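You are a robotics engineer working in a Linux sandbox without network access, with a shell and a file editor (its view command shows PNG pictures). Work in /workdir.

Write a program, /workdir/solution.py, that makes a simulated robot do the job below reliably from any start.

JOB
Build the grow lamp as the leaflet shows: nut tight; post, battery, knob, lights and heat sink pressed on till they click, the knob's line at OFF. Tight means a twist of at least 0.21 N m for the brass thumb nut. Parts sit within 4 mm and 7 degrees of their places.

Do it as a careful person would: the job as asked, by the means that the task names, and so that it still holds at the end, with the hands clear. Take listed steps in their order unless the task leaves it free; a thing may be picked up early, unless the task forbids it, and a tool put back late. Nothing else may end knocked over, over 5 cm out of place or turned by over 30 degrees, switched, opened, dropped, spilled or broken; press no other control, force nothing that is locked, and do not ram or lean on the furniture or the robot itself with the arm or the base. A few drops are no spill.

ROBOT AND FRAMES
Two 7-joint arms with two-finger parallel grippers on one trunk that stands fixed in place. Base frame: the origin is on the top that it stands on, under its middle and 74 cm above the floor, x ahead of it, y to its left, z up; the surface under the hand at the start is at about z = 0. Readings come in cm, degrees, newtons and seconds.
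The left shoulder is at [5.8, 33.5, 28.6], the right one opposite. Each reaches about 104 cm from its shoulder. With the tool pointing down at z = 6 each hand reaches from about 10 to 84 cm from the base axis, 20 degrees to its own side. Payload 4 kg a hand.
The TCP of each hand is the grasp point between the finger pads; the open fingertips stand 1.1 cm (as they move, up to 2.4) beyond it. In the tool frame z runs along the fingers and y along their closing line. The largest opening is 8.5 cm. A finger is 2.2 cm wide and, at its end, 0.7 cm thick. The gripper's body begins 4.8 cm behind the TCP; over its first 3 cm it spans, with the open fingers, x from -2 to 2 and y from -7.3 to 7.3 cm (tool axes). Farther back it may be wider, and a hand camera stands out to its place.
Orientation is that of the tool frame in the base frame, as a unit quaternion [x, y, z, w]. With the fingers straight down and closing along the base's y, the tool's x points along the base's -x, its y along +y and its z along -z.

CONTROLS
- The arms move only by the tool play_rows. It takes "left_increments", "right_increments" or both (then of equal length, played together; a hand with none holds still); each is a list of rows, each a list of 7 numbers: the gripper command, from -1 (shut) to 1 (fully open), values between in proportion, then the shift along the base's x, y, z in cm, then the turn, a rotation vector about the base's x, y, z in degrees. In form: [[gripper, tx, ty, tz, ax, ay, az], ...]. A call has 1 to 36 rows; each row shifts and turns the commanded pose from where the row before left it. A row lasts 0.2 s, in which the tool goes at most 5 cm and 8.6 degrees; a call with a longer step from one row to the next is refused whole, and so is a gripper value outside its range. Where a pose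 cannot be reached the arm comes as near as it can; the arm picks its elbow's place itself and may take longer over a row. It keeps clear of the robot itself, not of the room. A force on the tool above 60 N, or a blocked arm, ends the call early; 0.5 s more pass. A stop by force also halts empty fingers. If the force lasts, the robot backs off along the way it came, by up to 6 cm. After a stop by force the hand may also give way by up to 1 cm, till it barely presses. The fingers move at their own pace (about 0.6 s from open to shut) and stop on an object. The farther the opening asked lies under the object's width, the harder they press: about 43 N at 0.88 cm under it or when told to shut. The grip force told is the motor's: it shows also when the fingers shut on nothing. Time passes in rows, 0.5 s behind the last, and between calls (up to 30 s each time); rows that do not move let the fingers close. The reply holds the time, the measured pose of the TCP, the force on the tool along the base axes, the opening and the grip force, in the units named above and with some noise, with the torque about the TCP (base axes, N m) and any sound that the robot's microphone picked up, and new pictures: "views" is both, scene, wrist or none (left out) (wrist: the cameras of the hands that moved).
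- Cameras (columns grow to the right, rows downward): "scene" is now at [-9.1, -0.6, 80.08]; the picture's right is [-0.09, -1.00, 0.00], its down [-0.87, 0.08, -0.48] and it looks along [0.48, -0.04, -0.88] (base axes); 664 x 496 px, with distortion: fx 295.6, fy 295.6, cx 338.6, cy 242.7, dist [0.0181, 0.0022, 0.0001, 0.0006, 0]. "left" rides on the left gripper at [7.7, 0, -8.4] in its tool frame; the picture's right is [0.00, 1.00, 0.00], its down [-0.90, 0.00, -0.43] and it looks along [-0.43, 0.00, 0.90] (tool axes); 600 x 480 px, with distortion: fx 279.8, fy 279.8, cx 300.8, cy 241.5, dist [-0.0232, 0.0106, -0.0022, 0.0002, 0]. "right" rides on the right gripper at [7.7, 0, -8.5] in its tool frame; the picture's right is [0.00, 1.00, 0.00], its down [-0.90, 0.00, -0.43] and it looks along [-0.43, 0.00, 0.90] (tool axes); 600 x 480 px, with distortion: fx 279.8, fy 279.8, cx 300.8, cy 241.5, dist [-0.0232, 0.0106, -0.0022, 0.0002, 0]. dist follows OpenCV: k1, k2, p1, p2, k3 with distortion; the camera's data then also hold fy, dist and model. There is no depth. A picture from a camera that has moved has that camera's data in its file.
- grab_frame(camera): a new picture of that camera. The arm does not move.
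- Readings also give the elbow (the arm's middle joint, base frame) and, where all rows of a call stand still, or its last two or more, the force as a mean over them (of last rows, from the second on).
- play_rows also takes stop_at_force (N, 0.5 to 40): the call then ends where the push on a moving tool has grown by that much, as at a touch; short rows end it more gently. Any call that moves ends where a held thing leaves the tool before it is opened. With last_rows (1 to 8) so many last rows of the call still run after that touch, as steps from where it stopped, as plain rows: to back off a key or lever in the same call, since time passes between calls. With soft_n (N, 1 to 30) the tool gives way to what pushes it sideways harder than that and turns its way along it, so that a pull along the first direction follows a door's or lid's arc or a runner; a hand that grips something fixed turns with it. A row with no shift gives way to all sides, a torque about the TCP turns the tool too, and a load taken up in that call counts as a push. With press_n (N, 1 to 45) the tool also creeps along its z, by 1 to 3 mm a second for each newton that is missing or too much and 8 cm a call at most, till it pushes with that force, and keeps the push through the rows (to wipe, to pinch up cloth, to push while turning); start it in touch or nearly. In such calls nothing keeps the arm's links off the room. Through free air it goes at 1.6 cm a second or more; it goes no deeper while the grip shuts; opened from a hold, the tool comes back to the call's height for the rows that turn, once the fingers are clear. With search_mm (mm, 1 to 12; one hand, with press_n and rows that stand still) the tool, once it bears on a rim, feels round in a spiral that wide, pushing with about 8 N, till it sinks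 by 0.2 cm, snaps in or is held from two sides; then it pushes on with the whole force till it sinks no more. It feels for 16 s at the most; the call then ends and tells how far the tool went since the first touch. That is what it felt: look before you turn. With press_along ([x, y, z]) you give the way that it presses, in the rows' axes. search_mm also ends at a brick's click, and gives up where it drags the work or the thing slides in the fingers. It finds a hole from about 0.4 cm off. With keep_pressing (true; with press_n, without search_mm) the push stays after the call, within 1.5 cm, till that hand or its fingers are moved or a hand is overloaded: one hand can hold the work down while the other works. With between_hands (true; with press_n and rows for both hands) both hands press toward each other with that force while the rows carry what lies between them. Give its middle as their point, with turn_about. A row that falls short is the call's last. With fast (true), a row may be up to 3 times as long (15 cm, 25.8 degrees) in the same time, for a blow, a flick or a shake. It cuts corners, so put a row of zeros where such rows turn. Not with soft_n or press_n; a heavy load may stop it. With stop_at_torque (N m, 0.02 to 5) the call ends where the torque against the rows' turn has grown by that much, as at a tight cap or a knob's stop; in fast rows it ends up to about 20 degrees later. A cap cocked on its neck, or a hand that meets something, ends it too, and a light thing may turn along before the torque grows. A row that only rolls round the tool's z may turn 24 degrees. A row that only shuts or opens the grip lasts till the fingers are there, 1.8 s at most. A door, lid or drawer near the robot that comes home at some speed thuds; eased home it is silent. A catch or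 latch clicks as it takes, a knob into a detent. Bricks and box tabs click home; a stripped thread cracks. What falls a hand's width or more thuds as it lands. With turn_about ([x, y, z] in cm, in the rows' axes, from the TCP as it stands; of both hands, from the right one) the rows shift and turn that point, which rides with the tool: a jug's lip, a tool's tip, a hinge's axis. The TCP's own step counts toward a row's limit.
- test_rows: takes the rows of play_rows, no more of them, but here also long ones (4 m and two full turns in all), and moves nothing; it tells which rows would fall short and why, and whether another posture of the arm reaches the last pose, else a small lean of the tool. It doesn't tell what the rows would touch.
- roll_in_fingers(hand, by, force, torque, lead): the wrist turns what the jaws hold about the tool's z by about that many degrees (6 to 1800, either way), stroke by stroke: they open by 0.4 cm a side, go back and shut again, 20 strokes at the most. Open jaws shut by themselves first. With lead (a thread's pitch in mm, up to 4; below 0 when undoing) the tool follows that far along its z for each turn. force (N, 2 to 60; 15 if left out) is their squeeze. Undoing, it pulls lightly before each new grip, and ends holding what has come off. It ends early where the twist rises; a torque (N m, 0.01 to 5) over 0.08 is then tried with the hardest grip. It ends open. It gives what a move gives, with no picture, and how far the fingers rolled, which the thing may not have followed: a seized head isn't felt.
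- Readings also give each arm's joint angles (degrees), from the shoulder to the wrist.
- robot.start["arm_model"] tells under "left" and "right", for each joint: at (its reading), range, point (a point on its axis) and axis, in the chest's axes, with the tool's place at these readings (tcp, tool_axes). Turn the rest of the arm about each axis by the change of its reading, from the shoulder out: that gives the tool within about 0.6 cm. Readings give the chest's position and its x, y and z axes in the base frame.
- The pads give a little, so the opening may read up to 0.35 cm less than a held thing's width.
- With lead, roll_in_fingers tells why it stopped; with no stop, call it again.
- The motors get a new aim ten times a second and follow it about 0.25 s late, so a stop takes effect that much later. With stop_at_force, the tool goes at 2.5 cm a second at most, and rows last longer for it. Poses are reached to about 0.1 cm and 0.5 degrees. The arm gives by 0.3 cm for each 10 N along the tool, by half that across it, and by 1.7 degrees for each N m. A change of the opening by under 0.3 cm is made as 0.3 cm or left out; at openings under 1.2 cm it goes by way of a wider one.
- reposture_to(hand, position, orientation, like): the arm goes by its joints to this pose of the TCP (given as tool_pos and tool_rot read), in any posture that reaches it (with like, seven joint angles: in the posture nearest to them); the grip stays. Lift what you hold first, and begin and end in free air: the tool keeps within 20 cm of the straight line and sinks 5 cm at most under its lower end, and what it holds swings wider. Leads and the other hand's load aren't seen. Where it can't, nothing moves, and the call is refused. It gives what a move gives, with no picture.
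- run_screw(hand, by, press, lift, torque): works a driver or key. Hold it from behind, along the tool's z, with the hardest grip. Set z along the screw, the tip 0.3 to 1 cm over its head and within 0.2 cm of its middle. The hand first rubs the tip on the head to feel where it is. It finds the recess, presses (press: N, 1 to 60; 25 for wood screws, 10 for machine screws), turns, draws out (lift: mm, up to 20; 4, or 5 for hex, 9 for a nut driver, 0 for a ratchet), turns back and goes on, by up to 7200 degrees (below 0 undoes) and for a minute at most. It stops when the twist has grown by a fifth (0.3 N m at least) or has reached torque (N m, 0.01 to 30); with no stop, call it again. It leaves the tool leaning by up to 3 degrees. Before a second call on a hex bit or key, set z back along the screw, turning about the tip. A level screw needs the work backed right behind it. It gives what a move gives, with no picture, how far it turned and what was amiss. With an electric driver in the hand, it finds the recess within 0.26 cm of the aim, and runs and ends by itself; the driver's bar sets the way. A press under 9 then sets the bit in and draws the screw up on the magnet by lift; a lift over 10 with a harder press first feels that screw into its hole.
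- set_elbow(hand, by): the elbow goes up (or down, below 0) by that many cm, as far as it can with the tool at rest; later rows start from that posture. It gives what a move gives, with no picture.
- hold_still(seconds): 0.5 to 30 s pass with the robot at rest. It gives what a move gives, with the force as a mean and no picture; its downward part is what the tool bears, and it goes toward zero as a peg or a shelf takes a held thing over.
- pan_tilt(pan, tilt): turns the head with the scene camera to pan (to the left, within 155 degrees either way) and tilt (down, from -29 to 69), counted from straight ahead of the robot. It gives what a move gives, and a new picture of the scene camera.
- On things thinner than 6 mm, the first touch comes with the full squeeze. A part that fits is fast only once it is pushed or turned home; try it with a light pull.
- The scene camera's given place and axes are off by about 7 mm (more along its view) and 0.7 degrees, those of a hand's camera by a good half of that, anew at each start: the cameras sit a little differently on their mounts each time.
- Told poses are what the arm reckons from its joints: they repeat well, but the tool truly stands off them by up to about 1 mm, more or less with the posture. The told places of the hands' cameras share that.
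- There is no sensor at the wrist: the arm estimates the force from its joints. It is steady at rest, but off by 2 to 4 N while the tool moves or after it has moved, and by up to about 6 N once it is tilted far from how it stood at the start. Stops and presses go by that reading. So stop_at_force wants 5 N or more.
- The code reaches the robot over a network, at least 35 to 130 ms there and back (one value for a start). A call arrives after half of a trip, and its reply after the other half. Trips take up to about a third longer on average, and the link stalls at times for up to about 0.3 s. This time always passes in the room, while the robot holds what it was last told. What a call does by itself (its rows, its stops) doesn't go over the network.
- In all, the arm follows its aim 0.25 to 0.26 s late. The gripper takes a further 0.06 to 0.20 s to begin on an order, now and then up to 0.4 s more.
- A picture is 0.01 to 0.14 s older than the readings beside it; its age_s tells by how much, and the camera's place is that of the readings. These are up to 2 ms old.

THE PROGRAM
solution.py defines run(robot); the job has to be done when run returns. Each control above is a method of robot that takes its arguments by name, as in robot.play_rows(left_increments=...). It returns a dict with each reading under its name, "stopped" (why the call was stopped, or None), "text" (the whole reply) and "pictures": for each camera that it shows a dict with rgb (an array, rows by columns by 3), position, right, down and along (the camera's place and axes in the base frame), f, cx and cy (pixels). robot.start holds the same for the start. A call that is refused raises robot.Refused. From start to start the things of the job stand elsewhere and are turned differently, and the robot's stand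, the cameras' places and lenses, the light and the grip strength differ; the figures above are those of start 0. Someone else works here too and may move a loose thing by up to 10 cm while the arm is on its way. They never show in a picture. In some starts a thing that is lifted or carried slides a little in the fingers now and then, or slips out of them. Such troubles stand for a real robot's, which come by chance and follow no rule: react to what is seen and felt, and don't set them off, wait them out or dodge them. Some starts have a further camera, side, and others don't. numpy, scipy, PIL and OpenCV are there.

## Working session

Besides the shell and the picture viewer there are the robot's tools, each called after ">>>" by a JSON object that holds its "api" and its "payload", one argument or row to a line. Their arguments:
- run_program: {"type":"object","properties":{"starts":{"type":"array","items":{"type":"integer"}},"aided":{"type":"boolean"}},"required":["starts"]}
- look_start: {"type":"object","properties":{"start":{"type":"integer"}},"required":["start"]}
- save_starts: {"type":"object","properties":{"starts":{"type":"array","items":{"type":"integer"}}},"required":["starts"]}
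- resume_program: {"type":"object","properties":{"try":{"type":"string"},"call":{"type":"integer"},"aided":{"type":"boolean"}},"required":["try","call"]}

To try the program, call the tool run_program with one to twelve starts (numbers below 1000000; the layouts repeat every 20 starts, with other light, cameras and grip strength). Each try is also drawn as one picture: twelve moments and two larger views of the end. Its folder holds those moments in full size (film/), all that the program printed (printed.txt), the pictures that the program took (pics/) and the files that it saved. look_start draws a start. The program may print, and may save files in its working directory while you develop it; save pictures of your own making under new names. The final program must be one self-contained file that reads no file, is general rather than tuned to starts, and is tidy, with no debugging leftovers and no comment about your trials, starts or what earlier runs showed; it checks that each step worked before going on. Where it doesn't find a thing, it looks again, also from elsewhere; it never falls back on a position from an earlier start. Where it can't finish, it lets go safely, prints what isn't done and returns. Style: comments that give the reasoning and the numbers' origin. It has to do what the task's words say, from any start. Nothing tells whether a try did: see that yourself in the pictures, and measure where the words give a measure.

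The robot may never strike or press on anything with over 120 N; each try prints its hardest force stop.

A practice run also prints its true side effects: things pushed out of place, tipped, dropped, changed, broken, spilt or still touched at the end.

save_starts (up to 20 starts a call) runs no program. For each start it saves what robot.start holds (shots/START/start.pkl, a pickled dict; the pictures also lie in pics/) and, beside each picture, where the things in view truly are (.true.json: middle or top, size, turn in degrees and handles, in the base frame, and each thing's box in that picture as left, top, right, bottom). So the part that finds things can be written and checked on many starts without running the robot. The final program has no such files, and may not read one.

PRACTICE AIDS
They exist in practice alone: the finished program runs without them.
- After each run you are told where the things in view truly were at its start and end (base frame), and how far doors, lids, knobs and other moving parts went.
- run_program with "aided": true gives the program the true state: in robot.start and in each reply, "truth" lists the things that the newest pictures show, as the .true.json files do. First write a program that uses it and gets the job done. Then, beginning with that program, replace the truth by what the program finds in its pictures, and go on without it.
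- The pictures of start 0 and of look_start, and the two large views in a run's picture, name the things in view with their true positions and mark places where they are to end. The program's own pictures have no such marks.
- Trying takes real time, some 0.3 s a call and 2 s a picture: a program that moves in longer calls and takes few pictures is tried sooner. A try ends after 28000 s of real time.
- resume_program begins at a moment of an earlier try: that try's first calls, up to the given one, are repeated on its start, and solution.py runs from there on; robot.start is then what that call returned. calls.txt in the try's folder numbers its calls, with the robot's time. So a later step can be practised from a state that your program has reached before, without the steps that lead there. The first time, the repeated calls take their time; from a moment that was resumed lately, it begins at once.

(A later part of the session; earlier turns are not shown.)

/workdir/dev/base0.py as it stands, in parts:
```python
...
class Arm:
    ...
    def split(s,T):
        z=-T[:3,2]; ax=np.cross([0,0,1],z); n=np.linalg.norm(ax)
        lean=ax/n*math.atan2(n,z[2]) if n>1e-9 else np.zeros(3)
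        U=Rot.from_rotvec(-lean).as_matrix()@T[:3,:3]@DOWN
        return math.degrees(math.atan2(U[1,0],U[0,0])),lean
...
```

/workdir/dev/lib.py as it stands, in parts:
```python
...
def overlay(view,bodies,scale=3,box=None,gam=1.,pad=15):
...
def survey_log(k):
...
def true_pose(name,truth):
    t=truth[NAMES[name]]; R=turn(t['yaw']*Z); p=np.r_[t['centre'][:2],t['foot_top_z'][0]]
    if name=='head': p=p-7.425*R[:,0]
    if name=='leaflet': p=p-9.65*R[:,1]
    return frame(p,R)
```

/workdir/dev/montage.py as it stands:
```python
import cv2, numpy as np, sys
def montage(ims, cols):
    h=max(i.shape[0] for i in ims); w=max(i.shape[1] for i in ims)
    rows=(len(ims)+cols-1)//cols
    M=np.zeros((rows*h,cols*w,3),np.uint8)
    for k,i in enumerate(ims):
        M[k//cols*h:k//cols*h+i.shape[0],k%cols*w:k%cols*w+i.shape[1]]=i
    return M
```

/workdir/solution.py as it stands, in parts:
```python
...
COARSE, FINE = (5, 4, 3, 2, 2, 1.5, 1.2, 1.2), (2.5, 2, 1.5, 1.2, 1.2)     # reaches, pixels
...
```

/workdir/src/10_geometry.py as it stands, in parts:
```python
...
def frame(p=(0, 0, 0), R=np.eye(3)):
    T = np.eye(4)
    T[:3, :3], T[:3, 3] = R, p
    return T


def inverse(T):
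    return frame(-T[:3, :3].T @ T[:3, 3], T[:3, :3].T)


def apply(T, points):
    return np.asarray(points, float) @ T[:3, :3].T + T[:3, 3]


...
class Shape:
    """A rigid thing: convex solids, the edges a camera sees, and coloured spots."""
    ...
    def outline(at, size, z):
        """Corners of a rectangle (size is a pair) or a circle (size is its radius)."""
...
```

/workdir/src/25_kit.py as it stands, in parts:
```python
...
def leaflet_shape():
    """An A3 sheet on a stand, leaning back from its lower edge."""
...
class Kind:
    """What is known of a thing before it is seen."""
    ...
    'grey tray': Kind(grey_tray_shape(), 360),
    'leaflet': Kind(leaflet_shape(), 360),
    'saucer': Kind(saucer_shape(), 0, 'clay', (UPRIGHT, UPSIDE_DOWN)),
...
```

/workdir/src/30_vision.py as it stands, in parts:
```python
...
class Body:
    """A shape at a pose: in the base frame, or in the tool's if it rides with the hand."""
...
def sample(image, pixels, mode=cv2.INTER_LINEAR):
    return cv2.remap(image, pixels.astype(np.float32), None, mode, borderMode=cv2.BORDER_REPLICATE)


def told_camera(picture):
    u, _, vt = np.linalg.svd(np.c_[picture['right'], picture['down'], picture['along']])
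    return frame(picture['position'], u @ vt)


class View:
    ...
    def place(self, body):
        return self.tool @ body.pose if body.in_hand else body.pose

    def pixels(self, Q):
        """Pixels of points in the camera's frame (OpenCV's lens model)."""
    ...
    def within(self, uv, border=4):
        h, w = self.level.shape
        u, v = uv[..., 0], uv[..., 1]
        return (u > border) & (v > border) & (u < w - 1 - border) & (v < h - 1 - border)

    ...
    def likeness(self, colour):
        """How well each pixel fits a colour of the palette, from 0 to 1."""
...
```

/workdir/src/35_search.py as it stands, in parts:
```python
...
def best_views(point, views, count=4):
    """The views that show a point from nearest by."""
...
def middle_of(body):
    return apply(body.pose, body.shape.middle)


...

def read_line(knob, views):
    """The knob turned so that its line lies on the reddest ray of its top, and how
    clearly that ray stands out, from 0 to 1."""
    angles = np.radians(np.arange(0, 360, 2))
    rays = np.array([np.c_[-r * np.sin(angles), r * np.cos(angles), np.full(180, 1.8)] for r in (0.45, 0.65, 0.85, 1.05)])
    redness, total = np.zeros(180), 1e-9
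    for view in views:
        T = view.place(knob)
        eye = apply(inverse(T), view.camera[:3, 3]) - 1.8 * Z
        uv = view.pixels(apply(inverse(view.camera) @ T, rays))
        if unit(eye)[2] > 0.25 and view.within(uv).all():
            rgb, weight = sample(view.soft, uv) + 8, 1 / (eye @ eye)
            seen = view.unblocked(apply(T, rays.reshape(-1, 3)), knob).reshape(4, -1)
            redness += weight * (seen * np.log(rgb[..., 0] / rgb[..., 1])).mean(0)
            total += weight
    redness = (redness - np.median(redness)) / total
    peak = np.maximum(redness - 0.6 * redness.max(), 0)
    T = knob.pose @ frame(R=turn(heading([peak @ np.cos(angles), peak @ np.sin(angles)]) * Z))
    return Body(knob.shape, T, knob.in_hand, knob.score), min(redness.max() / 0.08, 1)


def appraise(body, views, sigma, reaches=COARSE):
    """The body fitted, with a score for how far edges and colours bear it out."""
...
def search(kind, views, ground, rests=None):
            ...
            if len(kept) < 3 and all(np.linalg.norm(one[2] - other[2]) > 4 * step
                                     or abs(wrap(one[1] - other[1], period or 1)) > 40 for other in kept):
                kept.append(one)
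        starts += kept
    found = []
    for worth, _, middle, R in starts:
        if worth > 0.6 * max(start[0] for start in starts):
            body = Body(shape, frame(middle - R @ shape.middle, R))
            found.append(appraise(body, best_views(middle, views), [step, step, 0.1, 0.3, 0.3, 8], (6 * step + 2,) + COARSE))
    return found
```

```bash
cd /workdir; python3 - <<'E'
s=open('src/35_search.py').read()
s=s.replace('''def read_line(''','''def colour_beyond(body, colour, views):
    """The share of a halo just outside the body's outline that has the colour still,
    as when a small model is laid over a piece of something larger."""
    found, sought = 0.0, 1.0
    for view in views:
        Q = apply(inverse(view.camera) @ view.place(body), body.shape.corners)
        if Q[:, 2].min() > 2:
            uv = view.pixels(Q)
            grown = uv[:, None] + Shape.outline(O, 2.5 + 0.3 * view.lens['f'] / Q[:, 2].mean(), 0)[::6, :2]
            hull = cv2.convexHull(np.float32(grown.reshape(-1, 2)))[:, 0]
            halo = np.linspace(hull, np.roll(hull, 1, 0), 8)
            weight = view.within(halo) * sample(view.open_pixels, halo) * np.linalg.norm(halo[1] - halo[0], axis=1)
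            found += (weight * sample(view.likeness(colour), halo)).sum()
            sought += weight.sum()
    return found / sought


def read_line(''')
s=s.replace('''            found.append(appraise(body, best_views(middle, views), [step, step, 0.1, 0.3, 0.3, 8], (6 * step + 2,) + COARSE))
    return found''','''            near = best_views(middle, views)
            body = appraise(body, near, [step, step, 0.1, 0.3, 0.3, 8], (6 * step + 2,) + COARSE)
            if kind.colour:
                body.score *= 1 - 0.6 * colour_beyond(body, kind.colour, near)
            if R[2, 2] < 0.9:
                body.score *= 0.92      # in doubt, a thing still stands as it was laid out
            found.append(body)
    return sorted(found, key=lambda body: -body.score)''')
open('src/35_search.py','w').write(s)
k=open('src/25_kit.py').read()
k=k.replace("Kind(leaflet_shape(), 360)","Kind(leaflet_shape(), 360, 'shaded')")
open('src/25_kit.py','w').write(k)
E
export OMP_NUM_THREADS=1; time (python3 dev/t3.py 0 1 2 3 4 5 6 7 8 9 & python3 dev/t3.py 10 11 12 13 14 15 16 17 18 19; wait)
cat > dev/s3.py <<'E'
import re,collections
D=collections.defaultdict(list)
for l in open('view/t3_0.txt').readlines()+open('view/t3_10.txt').readlines():
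    m=re.match(r'(\d+) (.{12}) \S+ (.*)',l)
    if not m: print(l); continue
    c=[[float(x) for x in re.split('[@/]',t)] for t in m[3].split()]
    b=c[0]; bad=b[1]>.4 or b[2]>3 or (len(b)>3 and abs(b[3])>5)
    riv=max([x[0] for x in c[1:] if x[1]>.4 or abs(x[2]-b[2])>20 or (len(x)>3 and abs(x[3])>20)],default=0)
    D[m[2]].append((b[0],riv/b[0]))
    if bad or riv>.93*b[0]: print(l.strip())
for n,v in D.items(): print(n,'min %.2f'%min(x[0] for x in v),'rival %.2f'%max(x[1] for x in v))
E
python3 dev/s3.py
```

```text
0 spacer       1.2s 0.38@61.7/90 0.26@28.8/90 0.24@29.0/90
1 leaflet      2.0s 0.52@1.3/1/-1 0.37@10.3/1/2 0.21@5.3/2/6
1 spacer       0.9s 0.28@32.9/90 0.28@32.5/90 0.15@30.4/90
2 leaflet      1.8s 0.55@5.3/0/0 0.48@0.3/1/-0 0.41@10.4/0/1
4 leaflet      2.3s 0.54@3.7/0/0 0.54@0.0/1/-0 0.32@10.8/1/-2
4 red light    1.0s 0.61@0.2/90 0.45@0.1/0 0.25@0.2/180 0.14@0.9/90
4 spacer       1.9s 0.49@65.5/90 0.48@0.1/0 0.43@0.2/90 0.11@64.4/90
6 leaflet      2.3s 0.52@5.2/0/-0 0.43@0.8/1/-1 0.24@11.0/1/1
6 spacer       0.8s 0.36@66.9/90 0.35@63.5/90 0.20@97.7/0 0.19@65.5/90
7 yellow tray  3.3s 0.66@0.2/1/-0 0.65@0.1/1/179
7 leaflet      2.3s 0.41@0.5/1/2 0.29@11.0/1/1 0.23@7.2/0/2
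8 leaflet      3.3s 0.43@5.1/1/-0 0.39@11.1/0/-0 0.25@0.9/1/1
8 battery      1.5s 0.57@0.4/0/-1 0.55@0.4/90/-1 0.55@0.4/90/-53 0.23@0.9/90/-3
8 nut          2.4s 0.38@0.6/0 0.34@0.5/180 0.29@24.4/90 0.26@22.3/90
8 spacer       1.0s 0.36@100.8/0 0.35@102.2/0 0.28@33.6/90 0.28@35.4/90
10 leaflet      1.6s 0.47@10.2/1/1 0.47@0.4/1/-0 0.37@3.1/1/-0
11 yellow tray  3.1s 0.73@0.2/1/-0 0.69@0.3/1/180
11 leaflet      2.4s 0.53@0.9/2/-1 0.39@3.9/0/-0 0.24@10.7/1/-2
11 spacer       1.0s 0.29@63.6/90 0.27@61.8/90 0.22@33.9/90 0.10@33.5/0
12 leaflet      1.7s 0.58@0.2/1/1 0.55@5.9/0/-0 0.52@10.8/0/-1
13 leaflet      2.4s 0.45@7.9/0/-0 0.41@0.6/1/-1 0.26@20.4/1/6
15 leaflet      1.9s 0.60@10.0/0/-0 0.59@0.2/1/-0 0.46@4.5/0/0
15 white light  1.9s 0.62@0.1/90 0.54@0.3/0 0.49@1.1/90 0.37@0.6/90
17 leaflet      2.8s 0.36@7.4/0/-0 0.26@0.4/0/2 0.15@14.5/0/3
17 spacer       1.4s 0.31@97.6/0 0.27@31.6/90 0.26@100.8/0 0.26@98.4/90
foot         min 0.63 rival 0.38
yellow tray  min 0.66 rival 0.98
grey tray    min 0.72 rival 0.69
leaflet      min 0.36 rival 0.95
post         min 0.51 rival 0.00
saucer       min 0.68 rival 0.70
head         min 0.59 rival 0.71
heat sink    min 0.57 rival 0.83
battery      min 0.57 rival 0.96
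knob         min 0.58 rival 0.86
nut          min 0.38 rival 0.89
red light    min 0.61 rival 0.74
blue light   min 0.73 rival 0.44
white light  min 0.62 rival 0.87
spacer       min 0.28 rival 1.00
real	6m38.338s
user	13m4.338s
sys	0m2.868s
```

```bash
cd /workdir; cat > dev/t4.py <<'E'
from lib import *
corr,poses,C=pickle.load(open('view/corr.pkl','rb')); ims=[]; sp=[]
for k in (17,13,6,0,1,11):
    L,arms,views,truth=survey_log(k)
    for s,a in arms.items(): a.correction=corr[k,s]
    b=Body(KINDS['leaflet'].shape,true_pose('leaflet',truth))
    if len(ims)<3: ims.append(overlay(views[3],[b],1,box=np.array([0,0,600,480])))
    b=Body(KINDS['spacer'].shape,poses[k,'spacer'])
    for v in best_views(middle_of(b),views,3):
        uv=v.pixels(apply(inverse(v.camera),middle_of(b))).astype(int); im=v.lens['rgb'][max(uv[1]-25,0):uv[1]+25,max(uv[0]-25,0):uv[0]+25,::-1]; sp.append(cv2.resize(im,None,fx=4,fy=4,interpolation=cv2.INTER_CUBIC))
cv2.imwrite('view/a.png',np.vstack([montage(ims,3),montage(sp,9)]))
E
python3 dev/t4.py
```

```text
(no output)
```

View /workdir/view/a.png

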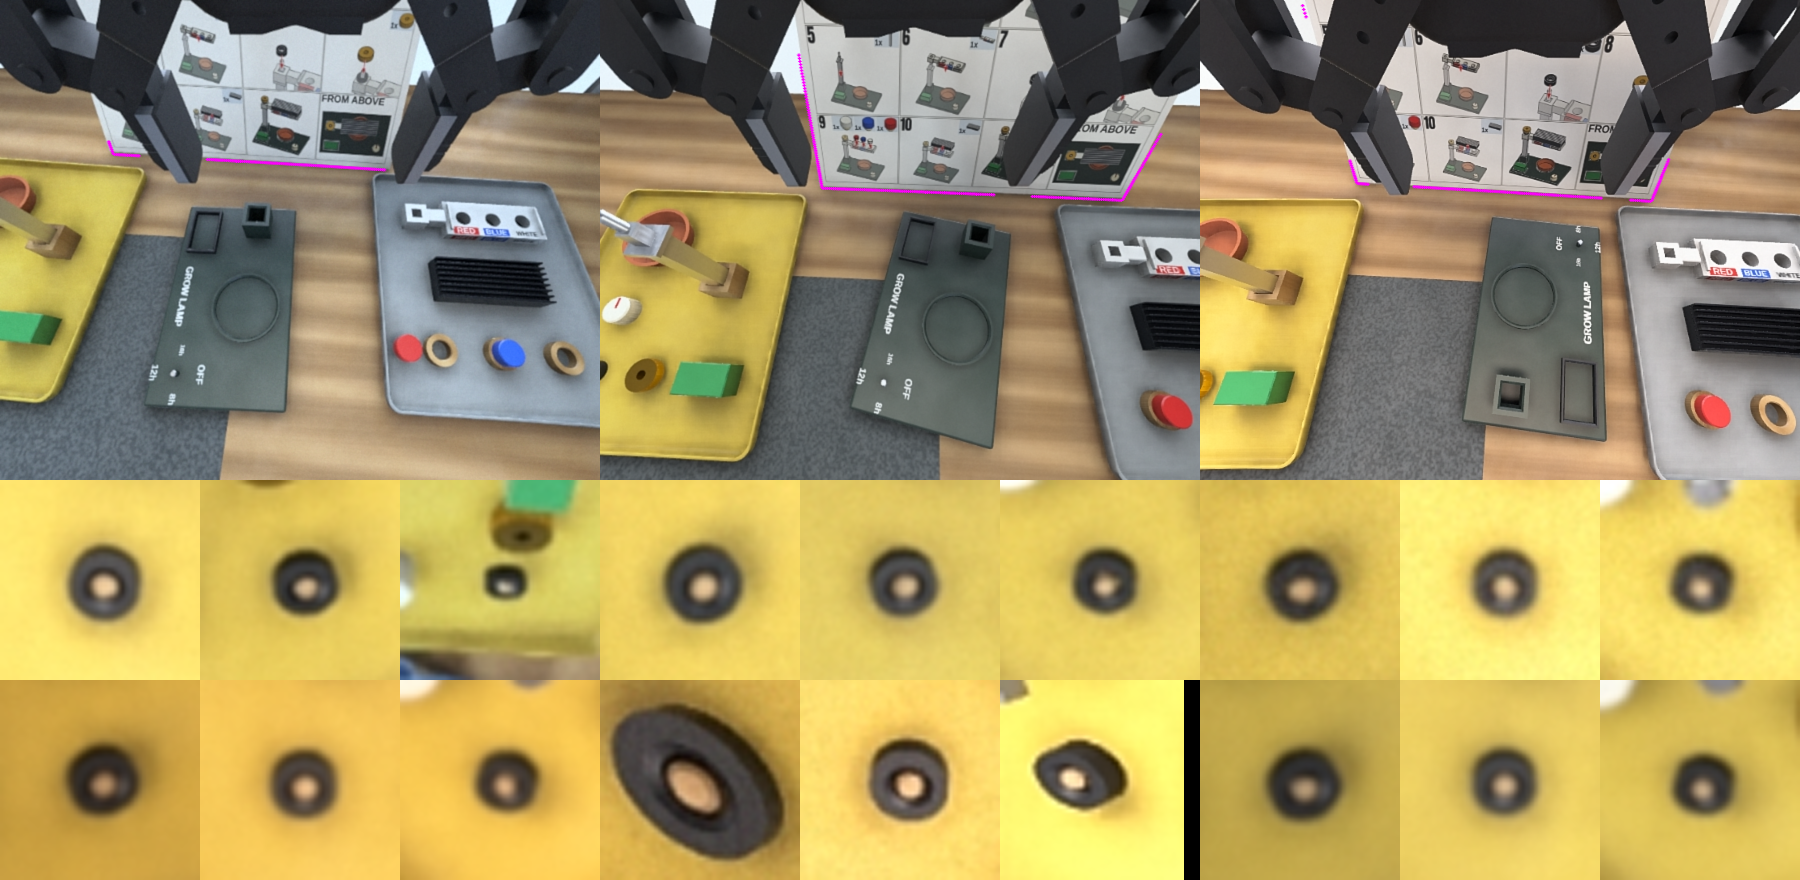

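```bash
cd /workdir; for k in 1 8; do cat runs/012_start$k/log.txt | cut -c1-200 | tail -12; done; cat > dev/t4.py <<'E'
from lib import *
for k in range(20):
    L=pickle.load(open(glob.glob(f'/workdir/runs/01[12]_start{k}/log.pkl')[0],'rb')); r=L[0]
    print(k,*[(lambda M,p:(M[:3,3].round(1).tolist(),M[:3,2].round(2).tolist(),round(p['f']),p['rgb'].shape[:2]))(inverse(frame(r[s+'_tool_pos'],Rotation.from_quat(r[s+'_tool_rot']).as_matrix()))@told_camera(r['pictures'][s]),r['pictures'][s]) for s in ('right','left')],r['chest position'])
E
python3 dev/t4.py
```

```text
right [ 31.51 -42.2   24.  ] [-0.   -0.02 -0.01 -0.15 -0.21 -0.24] [ -6.7  -0.6  13.3 120.6   0.3  59.8  -0.1] [-20.  -0.   0. 120.  -0.  60.   0.]
right [ 38. -57.  27.] [-0.06 -0.07 -0.02  0.19  0.17  0.16] [-23.8  14.9  17.2  96.8  -4.7  69.3  72.4] [-37.  15.   0.  96.  -0.  69.  67.]
  tidy [-11.7  15.8  33.3  97.2  -9.4  69.9  77.2] [-36.   14.7   1.2  96.4  -0.1  68.9  67.2] 45.2 [-0.01  0.03 -0.03  0.17  0.19 -0.13]
left [32.75  0.77 24.  ] [-0.05  0.01 -0.02 -0.05 -0.29  0.07] [  40.8   14.9   -4.2  103.2   -8.3   56.2 -120.7] [  44.   15.    0.  103.  -10.   57. -119.]
left [32.43 -4.11 24.  ] [-0.02  0.02 -0.07  0.22 -0.13 -0.19] [ 39.4  25.3 -22.4  89.1  10.4  67.8 -53.8] [ 55.  23.   0.  90.   0.  67. -45.]
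left [ 30.71 -11.08  24.  ] [-0.01 -0.02 -0.01  0.01  0.01 -0.16] [ 48.6  43.9 -37.2  63.8  29.8  94.1  17.8] [66. 39.  0. 65.  8. 89. 33.]
  tidy [ 48.5  43.8 -37.2  63.9  29.7  94.   17.7] [65.1 39.  -1.3 64.7  9.1 89.1 32.5] 2.4 [-0.04  0.03  0.01  0.08 -0.09 -0.01]
left [31.52 -3.9  24.  ] [-0.03  0.04  0.05  0.01  0.11 -0.08] [ 37.1  24.9 -26.5  90.3  11.7  67.6 124. ] [ 55.  22.   0.  91.   0.  67. 135.]
left [31.41 17.76 24.  ] [-0.03  0.03 -0.01 -0.08  0.14  0.22] [ 31.5   3.2   1.  116.6  -0.2  60.3   0.2] [ 31.   3.   0. 117.   0.  60.   0.]
left [27.2  23.49 24.  ] [-0.01  0.03  0.04 -0.31  0.08  0.06] [ 30.8  -5.    0.8 124.8   5.4  61.3  75. ] [ 31.  -5.   0. 125.   6.  61.  74.]
left [31.51 34.03 24.  ] [0.04 0.09 0.02 0.23 0.12 0.34] [ 10.4  -2.7  12.4 122.5   0.9  60.2  -1. ] [ -2.  -2.   0. 122.   0.  60.   0.]
left [38. 57. 27.] [-0.01  0.05 -0.03 -0.36 -0.02 -0.13] [-14.5  15.6  29.7  97.   -8.5  69.8  76.3] [-37.  15.   0.  96.   0.  69.  67.]
  tidy [ 47.5  -8.5  32.2 126.8  10.5  62.5  66.5] [ 14.7  -6.3   3.5 126.1   6.   61.7  73.1] 2.4 [-0.01 -0.04 -0.   -0.11  0.13 -0.16]
right [ 31.53 -42.18  24.  ] [ 0.   -0.03  0.01 -0.09  0.13 -0.24] [ -4.1  -0.5  15.9 120.4   0.3  60.2  -0.1] [-20.  -0.   0. 120.  -0.  60.  -0.]
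right [ 38. -57.  27.] [ 0.01 -0.01  0.04  0.08  0.14  0.13] [-24.   14.8  16.7  96.7  -4.4  69.3  71.8] [-37.  15.   0.  96.  -0.  69.  67.]
left [32.75  0.7  24.  ] [-0.02 -0.04  0.07  0.08  0.09 -0.2 ] [  41.5   15.2   -3.4  102.6   -8.7   57.  -120.3] [  44.   15.    0.  103.  -10.   57. -119.]
left [32.43 -4.11 24.  ] [-0.01 -0.01  0.11  0.    0.   -0.19] [ 39.7  25.  -21.7  89.    9.7  67.8 -53.2] [ 55.  23.   0.  90.   0.  67. -45.]
left [ 30.73 -11.09  24.  ] [-0.    0.01  0.15 -0.08 -0.08 -0.01] [ 48.2  44.  -38.2  63.6  30.4  94.5  17.2] [66. 39.  0. 65.  8. 89. 33.]
  tidy [ 48.2  44.  -38.1  63.7  30.4  94.4  17.1] [65.  39.  -1.5 64.7  9.3 89.  32.3] 2.4 [-0.02  0.01  0.01 -0.08 -0.08 -0.01]
left [31.53 -3.91 24.  ] [ 0.03  0.03 -0.01 -0.02 -0.23 -0.08] [ 37.   24.9 -26.7  90.5  12.   67.4 123.7] [ 55.  22.   0.  91.   0.  66. 135.]
left [31.41 17.75 24.  ] [-0.01 -0.   -0.03  0.09  0.33  0.36] [ 31.4   3.4   0.8 116.5  -0.2  60.4   0.2] [ 31.   3.   0. 117.   0.  60.  -0.]
left [27.2  23.51 24.  ] [ 0.01 -0.04  0.   -0.22  0.15  0.06] [ 30.7  -4.8   0.6 124.7   5.3  61.4  75. ] [ 31.  -5.   0. 125.   6.  61.  74.]
left [31.49 34.02 24.  ] [-0.02 -0.01 -0.01  0.    0.    0.12] [ 10.3  -2.8  12.3 122.6   0.7  60.1  -0.8] [ -2.  -2.   0. 122.   0.  60.   0.]
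left [38. 57. 27.] [ 0.05  0.02 -0.01 -0.28 -0.16 -0.02] [-14.1  15.5  30.   97.2  -8.5  69.5  76.2] [-37.  15.   0.  96.   0.  69.  67.]
0 ([7.7, -0.0, -8.6], [-0.43, -0.0, 0.9], 280, (480, 600)) ([7.6, 0.0, -8.4], [-0.43, -0.0, 0.9], 280, (480, 600)) [-0.01, 0.01, 28.59]
1 ([7.6, 0.1, -8.6], [-0.43, -0.0, 0.9], 280, (480, 600)) ([7.7, 0.1, -8.4], [-0.43, 0.0, 0.9], 280, (480, 600)) [0.0, 0.01, 28.56]
2 ([7.6, -0.1, -8.6], [-0.43, -0.0, 0.9], 280, (480, 600)) ([7.6, 0.0, -8.4], [-0.43, -0.0, 0.9], 280, (480, 600)) [0.01, -0.01, 28.58]
3 ([7.7, -0.1, -8.6], [-0.43, -0.0, 0.9], 280, (480, 600)) ([7.6, -0.1, -8.4], [-0.43, -0.0, 0.9], 280, (480, 600)) [0.01, -0.01, 28.58]
4 ([7.7, 0.0, -8.5], [-0.43, -0.0, 0.9], 280, (480, 600)) ([7.7, -0.0, -8.4], [-0.43, -0.0, 0.9], 280, (480, 600)) [-0.01, 0.0, 28.57]
5 ([7.7, 0.1, -8.5], [-0.43, 0.0, 0.9], 280, (480, 600)) ([7.7, 0.1, -8.4], [-0.43, 0.0, 0.9], 280, (480, 600)) [-0.0, 0.0, 28.59]
6 ([7.6, -0.0, -8.6], [-0.43, -0.0, 0.9], 280, (480, 600)) ([7.6, 0.1, -8.4], [-0.43, -0.0, 0.9], 280, (480, 600)) [0.0, 0.01, 28.58]
7 ([7.8, 0.0, -8.5], [-0.43, -0.0, 0.9], 280, (480, 600)) ([7.7, -0.1, -8.4], [-0.43, 0.0, 0.9], 280, (480, 600)) [-0.01, -0.01, 28.58]
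8 ([7.6, 0.0, -8.6], [-0.43, -0.0, 0.9], 280, (480, 600)) ([7.7, 0.1, -8.4], [-0.43, -0.0, 0.9], 280, (480, 600)) [-0.0, -0.01, 28.58]
9 ([7.7, -0.0, -8.5], [-0.43, -0.0, 0.9], 280, (480, 600)) ([7.6, 0.0, -8.4], [-0.43, -0.0, 0.9], 280, (480, 600)) [-0.0, -0.01, 28.59]
10 ([7.8, -0.0, -8.6], [-0.43, -0.0, 0.9], 280, (480, 600)) ([7.7, -0.1, -8.4], [-0.43, -0.0, 0.9], 280, (480, 600)) [0.0, 0.0, 28.56]
11 ([7.7, -0.1, -8.6], [-0.43, 0.0, 0.9], 280, (480, 600)) ([7.6, -0.1, -8.4], [-0.43, 0.0, 0.9], 280, (480, 600)) [-0.02, -0.0, 28.59]
12 ([7.7, 0.1, -8.5], [-0.43, -0.0, 0.9], 280, (480, 600)) ([7.8, 0.0, -8.4], [-0.43, -0.0, 0.9], 280, (480, 600)) [0.01, -0.01, 28.6]
13 ([7.7, 0.0, -8.6], [-0.43, -0.0, 0.9], 280, (480, 600)) ([7.8, -0.0, -8.4], [-0.43, -0.0, 0.9], 280, (480, 600)) [-0.0, 0.0, 28.6]
14 ([7.8, -0.0, -8.6], [-0.43, 0.0, 0.9], 280, (480, 600)) ([7.7, -0.1, -8.4], [-0.43, 0.0, 0.9], 280, (480, 600)) [-0.01, -0.0, 28.58]
15 ([7.8, -0.1, -8.5], [-0.43, 0.0, 0.9], 280, (480, 600)) ([7.6, 0.0, -8.4], [-0.43, -0.0, 0.9], 280, (480, 600)) [-0.0, 0.01, 28.59]
16 ([7.7, -0.0, -8.6], [-0.43, 0.0, 0.9], 280, (480, 600)) ([7.6, 0.0, -8.4], [-0.43, 0.0, 0.9], 280, (480, 600)) [-0.02, 0.01, 28.58]
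17 ([7.6, -0.0, -8.6], [-0.43, 0.0, 0.9], 280, (480, 600)) ([7.7, 0.0, -8.4], [-0.43, 0.0, 0.9], 280, (480, 600)) [0.0, -0.01, 28.58]
18 ([7.7, -0.0, -8.6], [-0.43, -0.0, 0.9], 280, (480, 600)) ([7.6, -0.0, -8.4], [-0.43, -0.0, 0.9], 280, (480, 600)) [-0.01, -0.01, 28.58]
19 ([7.8, 0.0, -8.6], [-0.43, 0.0, 0.9], 280, (480, 600)) ([7.7, -0.1, -8.4], [-0.43, 0.0, 0.9], 280, (480, 600)) [-0.01, 0.02, 28.57]
```

```bash
cd /workdir; cat > dev/t4.py <<'E'
from lib import *
ims=[]
for k in (8,1):
    L,arms,views,truth=survey_log(k)
    for i in range(7,14):
        p=views[i].lens; print(k,i,np.array(p['position']),np.array(p['along']),p.get('age_s'),list(L[i+1]['pictures']),np.array(L[i+1]['left_tool_pos']))
        ims.append(cv2.resize(p['rgb'][::-1,::-1,::-1],None,fx=.42,fy=.42,interpolation=cv2.INTER_AREA))
cv2.imwrite('view/a.png',montage(ims,7))
E
python3 dev/t4.py
```

```text
8 7 [49.69  0.17 33.81] [ 0.33  0.14 -0.93] 0.042 ['left'] [55.76  3.58 24.83]
8 8 [49.51  0.53 33.7 ] [ 0.35  0.13 -0.93] 0.02 ['left'] [55.93  3.62 24.82]
8 9 [49.61  0.7  33.82] [ 0.35  0.12 -0.93] 0.022 ['left'] [56.04  3.65 24.94]
8 10 [50.33  4.92 34.22] [ 0.29 -0.03 -0.96] 0.039 ['left'] [56.59  5.41 24.7 ]
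8 11 [62.31 25.67 34.2 ] [-0.26  0.13 -0.96] 0.043 ['left'] [56.34 27.24 24.71]
8 12 [51.75 26.1  33.64] [ 0.09  0.36 -0.93] 0.03 ['left'] [52.34 33.03 24.71]
8 13 [62.29 45.42 34.22] [-0.29 -0.03 -0.96] 0.026 ['left'] [56.36 43.53 24.69]
1 7 [34.28  9.71 30.9 ] [-0.1  -0.57 -0.82] 0.098 ['left'] [32.75  0.74 23.95]
1 8 [37.91  6.46 31.37] [-0.28 -0.45 -0.85] 0.113 ['left'] [33.06 -0.65 23.89]
1 9 [37.97  6.39 31.39] [-0.28 -0.45 -0.85] 0.124 ['left'] [33.14 -0.71 23.9 ]
1 10 [42.49  1.23 29.23] [-0.65  0.32 -0.7 ] 0.094 ['left'] [33.86  6.35 23.96]
1 11 [27.5  36.24 29.15] [ 0.49 -0.53 -0.69] 0.098 ['left'] [33.79 28.21 23.92]
1 12 [35.76 41.32 29.95] [-0.38 -0.54 -0.75] 0.1 ['left'] [29.61 33.82 23.88]
1 13 [24.19 47.77 29.16] [ 0.7  -0.17 -0.7 ] 0.104 ['left'] [33.79 44.42 23.88]
```

View /workdir/view/a.png

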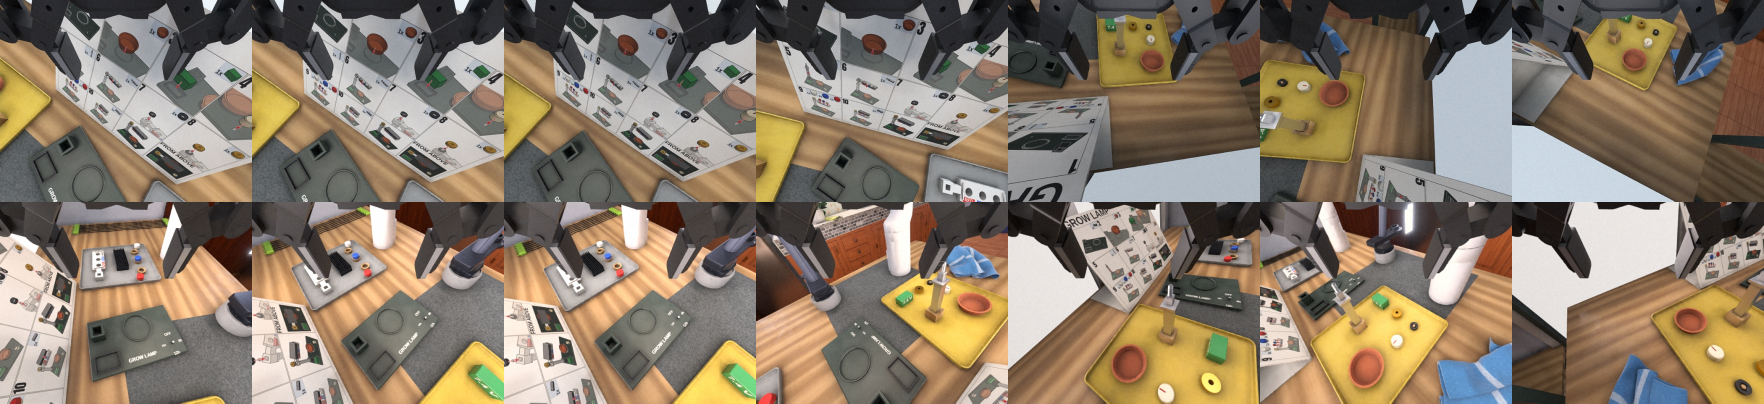

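```bash
cd /workdir; sed -i "s|glob.glob(f'/workdir/runs/01\[12\]_start{k}/log.pkl')\[0\]|sorted(glob.glob(f'/workdir/runs/01[12]_start{k}/log.pkl'))[-1]|" dev/lib.py; cat dev/exp.py | head -50; grep -h -i -E "press|roll" runs/010_start0/calls.txt | cut -c1-220 | tail -8; grep -i -E "roll" runs/007_start0/calls.txt | cut -c1-260 | head -4; python3 - <<'E'
import pickle
L=pickle.load(open('runs/007_start0/log.pkl','rb'))
for r in L:
    r=r[1] if isinstance(r,tuple) else r
    if r.get('stopped'): print(r['stopped']); print([l for l in r['text'].splitlines() if not l.startswith(('left_','right_','chest','head'))]); 
E
```

```text
def short(r,side):
    skip=('stops so far','left_','right_','chest','head pan','time_s','left joints','right joints')
    return ' | '.join(l for l in r['text'].split('\n') if not l.startswith(skip))+f" t={r['time_s']} pos={r[side+'_tool_pos']} F={r[side+'_contact_force']} M={r[side+'_moment']} w={r[side+'_width']} gf={r[side+'_grasp_force']}"
def tip(w):
    s=(w/2-.55)/5.75; return -3.3+5.75*math.sqrt(1-s*s)
FOOT=frame([28.17,-2.47,0],rot('z',-117.1))
def F(x,y,z): return (FOOT@[x,y,z,1])[:3]
def truth(r,n): return [(t['centre'],t['yaw'],t['tilt']) for t in r.get('truth',[]) if n in t['name']]
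def settle(a,T,n=2):
    for k in range(n):
        r=a.play(a.rows([T])); print('   settle',(a.T[:3,3]-T[:3,3]).round(2),Rot.from_matrix(a.T[:3,:3]@T[:3,:3].T).as_rotvec(degrees=True).round(1))
def pick(a,p,yaw,w,tipz,lean=0,z=24,op=None):
    R=aim(yaw,lean); a.g=min(1,(op or w+1.6)/4.25-1)
    T=frame(np.array(p)+[0,0,tipz+1.1*abs(math.sin(math.radians(lean)))]-R[:,2]*tip(w),R)
    H=T.copy(); H[2,3]+=3.5
    a.go(H,z=z,views='wrist'); a.line(T,step=1.5); settle(a,T,1); r=a.grip(0); print(short(r,a.side))
    off=a.T[:3,3]-p
    H=a.T.copy(); H[2,3]+=4; r=a.line(H,step=1,views='wrist')
    return R.T@off
def show(a,b,yaw=0,at=(38,5,30)):
    a.go(frame(at,aim(yaw)),z=26)
    sg=a.sg
    b.look(np.array(at)+[0,0,-2.5],-90*sg,14,tilt=100,z=26)
    b.go(frame([25,58*sg,32],aim(130*sg)))
def hover(a,p,yaw,off,up,lean=0,z=24):
    R=aim(yaw,lean); T=frame(np.array(p)+R@off,R); H=T.copy(); H[2,3]+=up+2
    a.go(H,z=z,views='wrist'); H[2,3]-=1.7; a.line(H,step=1); settle(a,H); print('SEAT z',T[2,3].round(2)); return T
def press(a,n,rows=5,**k):
    r=a.play([[a.g,0,0,0,0,0,0]]*rows,press_n=n,**k); print('press',n,k,short(r,a.side)); return r
def release(a,w,name):
    r=a.grip(w); print(short(r,a.side)); H=a.T.copy(); H[2,3]+=5; r=a.line(H,step=1.5,views='wrist'); print(name,truth(r,name),short(r,a.side))
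def extra(r): return [(k,v) for k,v in r.items() if not k.startswith(('left','right_','truth','text','chest','pictures','head pan'))]
HEAD=frame(F(-8.5,2.62,13.7),rot('z',-118))
def Hd(x,y,z): return (HEAD@[x,y,z,1])[:3]
def poke(a,p,yaw,name):
    a.g=-1; T=frame(np.array(p)+[0,0,2.45+.7],aim(yaw)); H=T.copy(); H[2,3]+=3; a.line(H); a.grip(0); a.line(T,step=1); settle(a,T,1)
    for n in (10,15,20,25,30,35,40,45):
        r=press(a,n,6); 
        if 'snap' in r['text']: break
    a.line(H,step=1.5); r=a.line(H,views='wrist'); print(truth(r,name))
def run(robot):
    d=Dev(robot); L,R=d.L,d.R
    poke(L,Hd(10,0,3),62,'blue p')
    poke(L,Hd(6.2,0,3),62,'red p')
    off=pick(L,np.array([27.45,-28.8,.4]),-82+180,4.7,.5,z=24)
    hover(L,Hd(10,0,1.38),-118+180,off,2.0,z=26)
    for n in (6,6,10,15,20,25,30):
        r=press(L,n,8,views='wrist'); print(truth(r,'sink'))
        if 'snap' in r['text']: break
    release(L,6,'sink')
120 216.3 s roll_in_fingers
122 220.4 s roll_in_fingers
124 224.6 s roll_in_fingers
145 332.3 s roll_in_fingers
147 392.4 s roll_in_fingers
149 443.8 s roll_in_fingers
120 216.3 s roll_in_fingers
122 220.4 s roll_in_fingers
124 224.6 s roll_in_fingers
145 332.3 s roll_in_fingers
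```

```bash
cd /workdir; grep -h -i -E "roll|twist" runs/007_start0/printed.txt | cut -c1-420 | sed -n '1p;4,7p'; grep -h -E "^press" runs/005_start0/printed.txt runs/006_start0/printed.txt runs/010_start0/printed.txt | cut -c1-190 | head -40
```

```text
fingers rolled: 1030.0
stopped: the twist at the wrist rose to the torque asked for
press 6 {}  t=60.0 pos=[27.93, 6.17, 4.88] F=[0.5, -0.1, 4.4] M=[0.26, -0.25, -0.1] w=2.8 gf=43.1
press 15 {} heard: snap t=61.5 pos=[27.97, 6.21, 4.77] F=[-0.7, -3.0, 14.9] M=[0.16, -0.2, -0.11] w=2.8 gf=42.3
press 30 {}  t=63.1 pos=[27.97, 6.21, 4.77] F=[-2.7, -6.9, 29.6] M=[0.05, -0.11, -0.12] w=2.8 gf=42.9
press 45 {}  t=64.6 pos=[27.97, 6.21, 4.76] F=[-4.8, -11.0, 44.2] M=[0.03, -0.03, -0.13] w=2.8 gf=42.9
press 6 {} stops so far: 1 t=98.1 pos=[20.63, -8.12, 4.12] F=[-2.2, -1.1, 1.2] M=[0.05, -0.26, -0.05] w=2.8 gf=42.7
press 15 {} stops so far: 1 t=99.7 pos=[20.62, -8.1, 4.1] F=[-2.8, -3.2, 14.5] M=[-0.01, -0.25, -0.04] w=2.8 gf=42.7
press 30 {} heard: snap | stops so far: 1 t=101.3 pos=[20.57, -8.16, 3.9] F=[-2.7, -5.1, 29.1] M=[-0.08, -0.23, -0.07] w=2.8 gf=43.4
press 45 {} stops so far: 2, the hardest at 60 N | stopped in row 3 (right hand): the force on the tool passed its limit at 60 N (the readings are from after the stop); the commanded pose is
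press 6 {} stops so far: 2, the hardest at 60 N t=119.6 pos=[34.42, 3.84, 17.1] F=[-1.5, -0.5, -0.8] M=[0.13, 0.07, -0.06] w=1.2 gf=42.8
press 15 {} stops so far: 2, the hardest at 60 N t=121.1 pos=[34.45, 3.91, 16.36] F=[-1.4, -2.7, 14.5] M=[-0.01, 0.08, -0.07] w=1.2 gf=42.2
press 30 {} heard: snap | stops so far: 2, the hardest at 60 N t=122.7 pos=[34.33, 3.91, 16.23] F=[-5.0, -6.4, 28.3] M=[-0.03, 0.09, -0.11] w=1.2 gf=42.5
press 45 {} stops so far: 2, the hardest at 60 N t=124.2 pos=[34.31, 3.91, 16.14] F=[-5.5, -10.5, 44.7] M=[-0.18, 0.28, -0.06] w=1.2 gf=42.9
press 6 {}  t=146.3 pos=[34.29, 3.89, 17.7] F=[-4.2, -0.2, 1.7] M=[-0.07, -0.08, -0.13] w=2.69 gf=43.0
press 15 {}  t=147.8 pos=[34.27, 3.89, 16.46] F=[-4.8, -3.5, 8.3] M=[-0.02, -0.05, -0.04] w=2.69 gf=42.1
press 5 {}  t=176.6 pos=[34.32, 3.84, 18.52] F=[-1.8, -0.2, -1.4] M=[0.06, -0.21, -0.09] w=2.21 gf=43.2
press 6 {'views': 'wrist'}  t=214.2 pos=[34.41, 3.96, 20.17] F=[-2.9, -2.9, 7.3] M=[-0.1, -0.3, -0.1] w=0.0 gf=33.0
press 10 {}  t=547.9 pos=[29.78, -4.93, 19.09] F=[-1.8, 2.9, 10.7] M=[0.12, -0.06, 0.09] w=0.0 gf=32.8
press 15 {}  t=549.6 pos=[29.78, -4.93, 19.08] F=[-2.6, 4.4, 16.6] M=[0.13, -0.04, 0.09] w=0.0 gf=32.8
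press 20 {}  t=551.3 pos=[29.79, -4.95, 19.07] F=[-2.9, 5.4, 20.5] M=[0.16, 0.02, 0.06] w=0.0 gf=32.8
press 25 {}  t=553.1 pos=[29.8, -4.96, 19.05] F=[-3.2, 6.6, 24.9] M=[0.16, 0.01, 0.06] w=0.0 gf=32.8
press 30 {}  t=554.8 pos=[29.8, -4.98, 19.02] F=[-2.5, 7.6, 30.7] M=[0.25, -0.01, 0.04] w=0.0 gf=32.2
press 35 {} heard: snap t=556.6 pos=[29.78, -4.95, 18.64] F=[-2.2, 7.1, 30.7] M=[0.34, -0.05, -0.01] w=0.0 gf=33.1
press 10 {}  t=563.7 pos=[31.45, -1.71, 19.1] F=[-1.4, -1.9, 9.3] M=[-0.05, 0.04, 0.04] w=0.0 gf=32.7
press 15 {}  t=565.4 pos=[31.45, -1.72, 19.1] F=[-2.0, -0.3, 15.6] M=[-0.02, 0.09, 0.06] w=0.0 gf=32.8
press 20 {}  t=567.2 pos=[31.45, -1.72, 19.09] F=[-2.5, 0.7, 19.8] M=[0.02, 0.1, 0.05] w=0.0 gf=32.8
press 25 {}  t=568.9 pos=[31.47, -1.75, 19.07] F=[-3.2, 2.1, 26.2] M=[0.1, 0.11, 0.06] w=0.0 gf=32.7
press 30 {} heard: snap t=570.6 pos=[31.43, -1.78, 18.67] F=[-3.6, 5.7, 30.9] M=[-0.1, 0.12, -0.07] w=0.0 gf=33.0
press 6 {'views': 'wrist'}  t=588.6 pos=[29.76, -4.93, 17.91] F=[1.2, 0.6, 5.0] M=[0.08, 0.55, -0.12] w=4.72 gf=42.1
press 6 {'views': 'wrist'}  t=590.7 pos=[29.75, -4.95, 17.91] F=[1.0, 0.4, 4.8] M=[0.07, 0.54, -0.11] w=4.72 gf=43.1
press 10 {'views': 'wrist'}  t=592.9 pos=[29.76, -4.97, 17.9] F=[0.5, 0.3, 9.0] M=[0.15, 0.57, -0.13] w=4.72 gf=43.1
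press 15 {'views': 'wrist'}  t=595.1 pos=[29.76, -4.98, 17.89] F=[1.6, 1.3, 13.1] M=[0.21, 0.62, -0.11] w=4.72 gf=43.2
press 20 {'views': 'wrist'}  t=597.2 pos=[29.79, -4.99, 17.87] F=[1.1, 2.6, 19.0] M=[0.26, 0.65, -0.06] w=4.72 gf=43.1
press 25 {'views': 'wrist'}  t=599.4 pos=[29.8, -5.01, 17.84] F=[0.3, 4.4, 24.9] M=[0.22, 0.58, -0.01] w=4.72 gf=43.0
press 30 {'views': 'wrist'} heard: snap t=601.5 pos=[29.8, -4.97, 17.72] F=[-0.6, 5.4, 27.4] M=[0.07, 0.24, 0.02] w=4.72 gf=42.5
```

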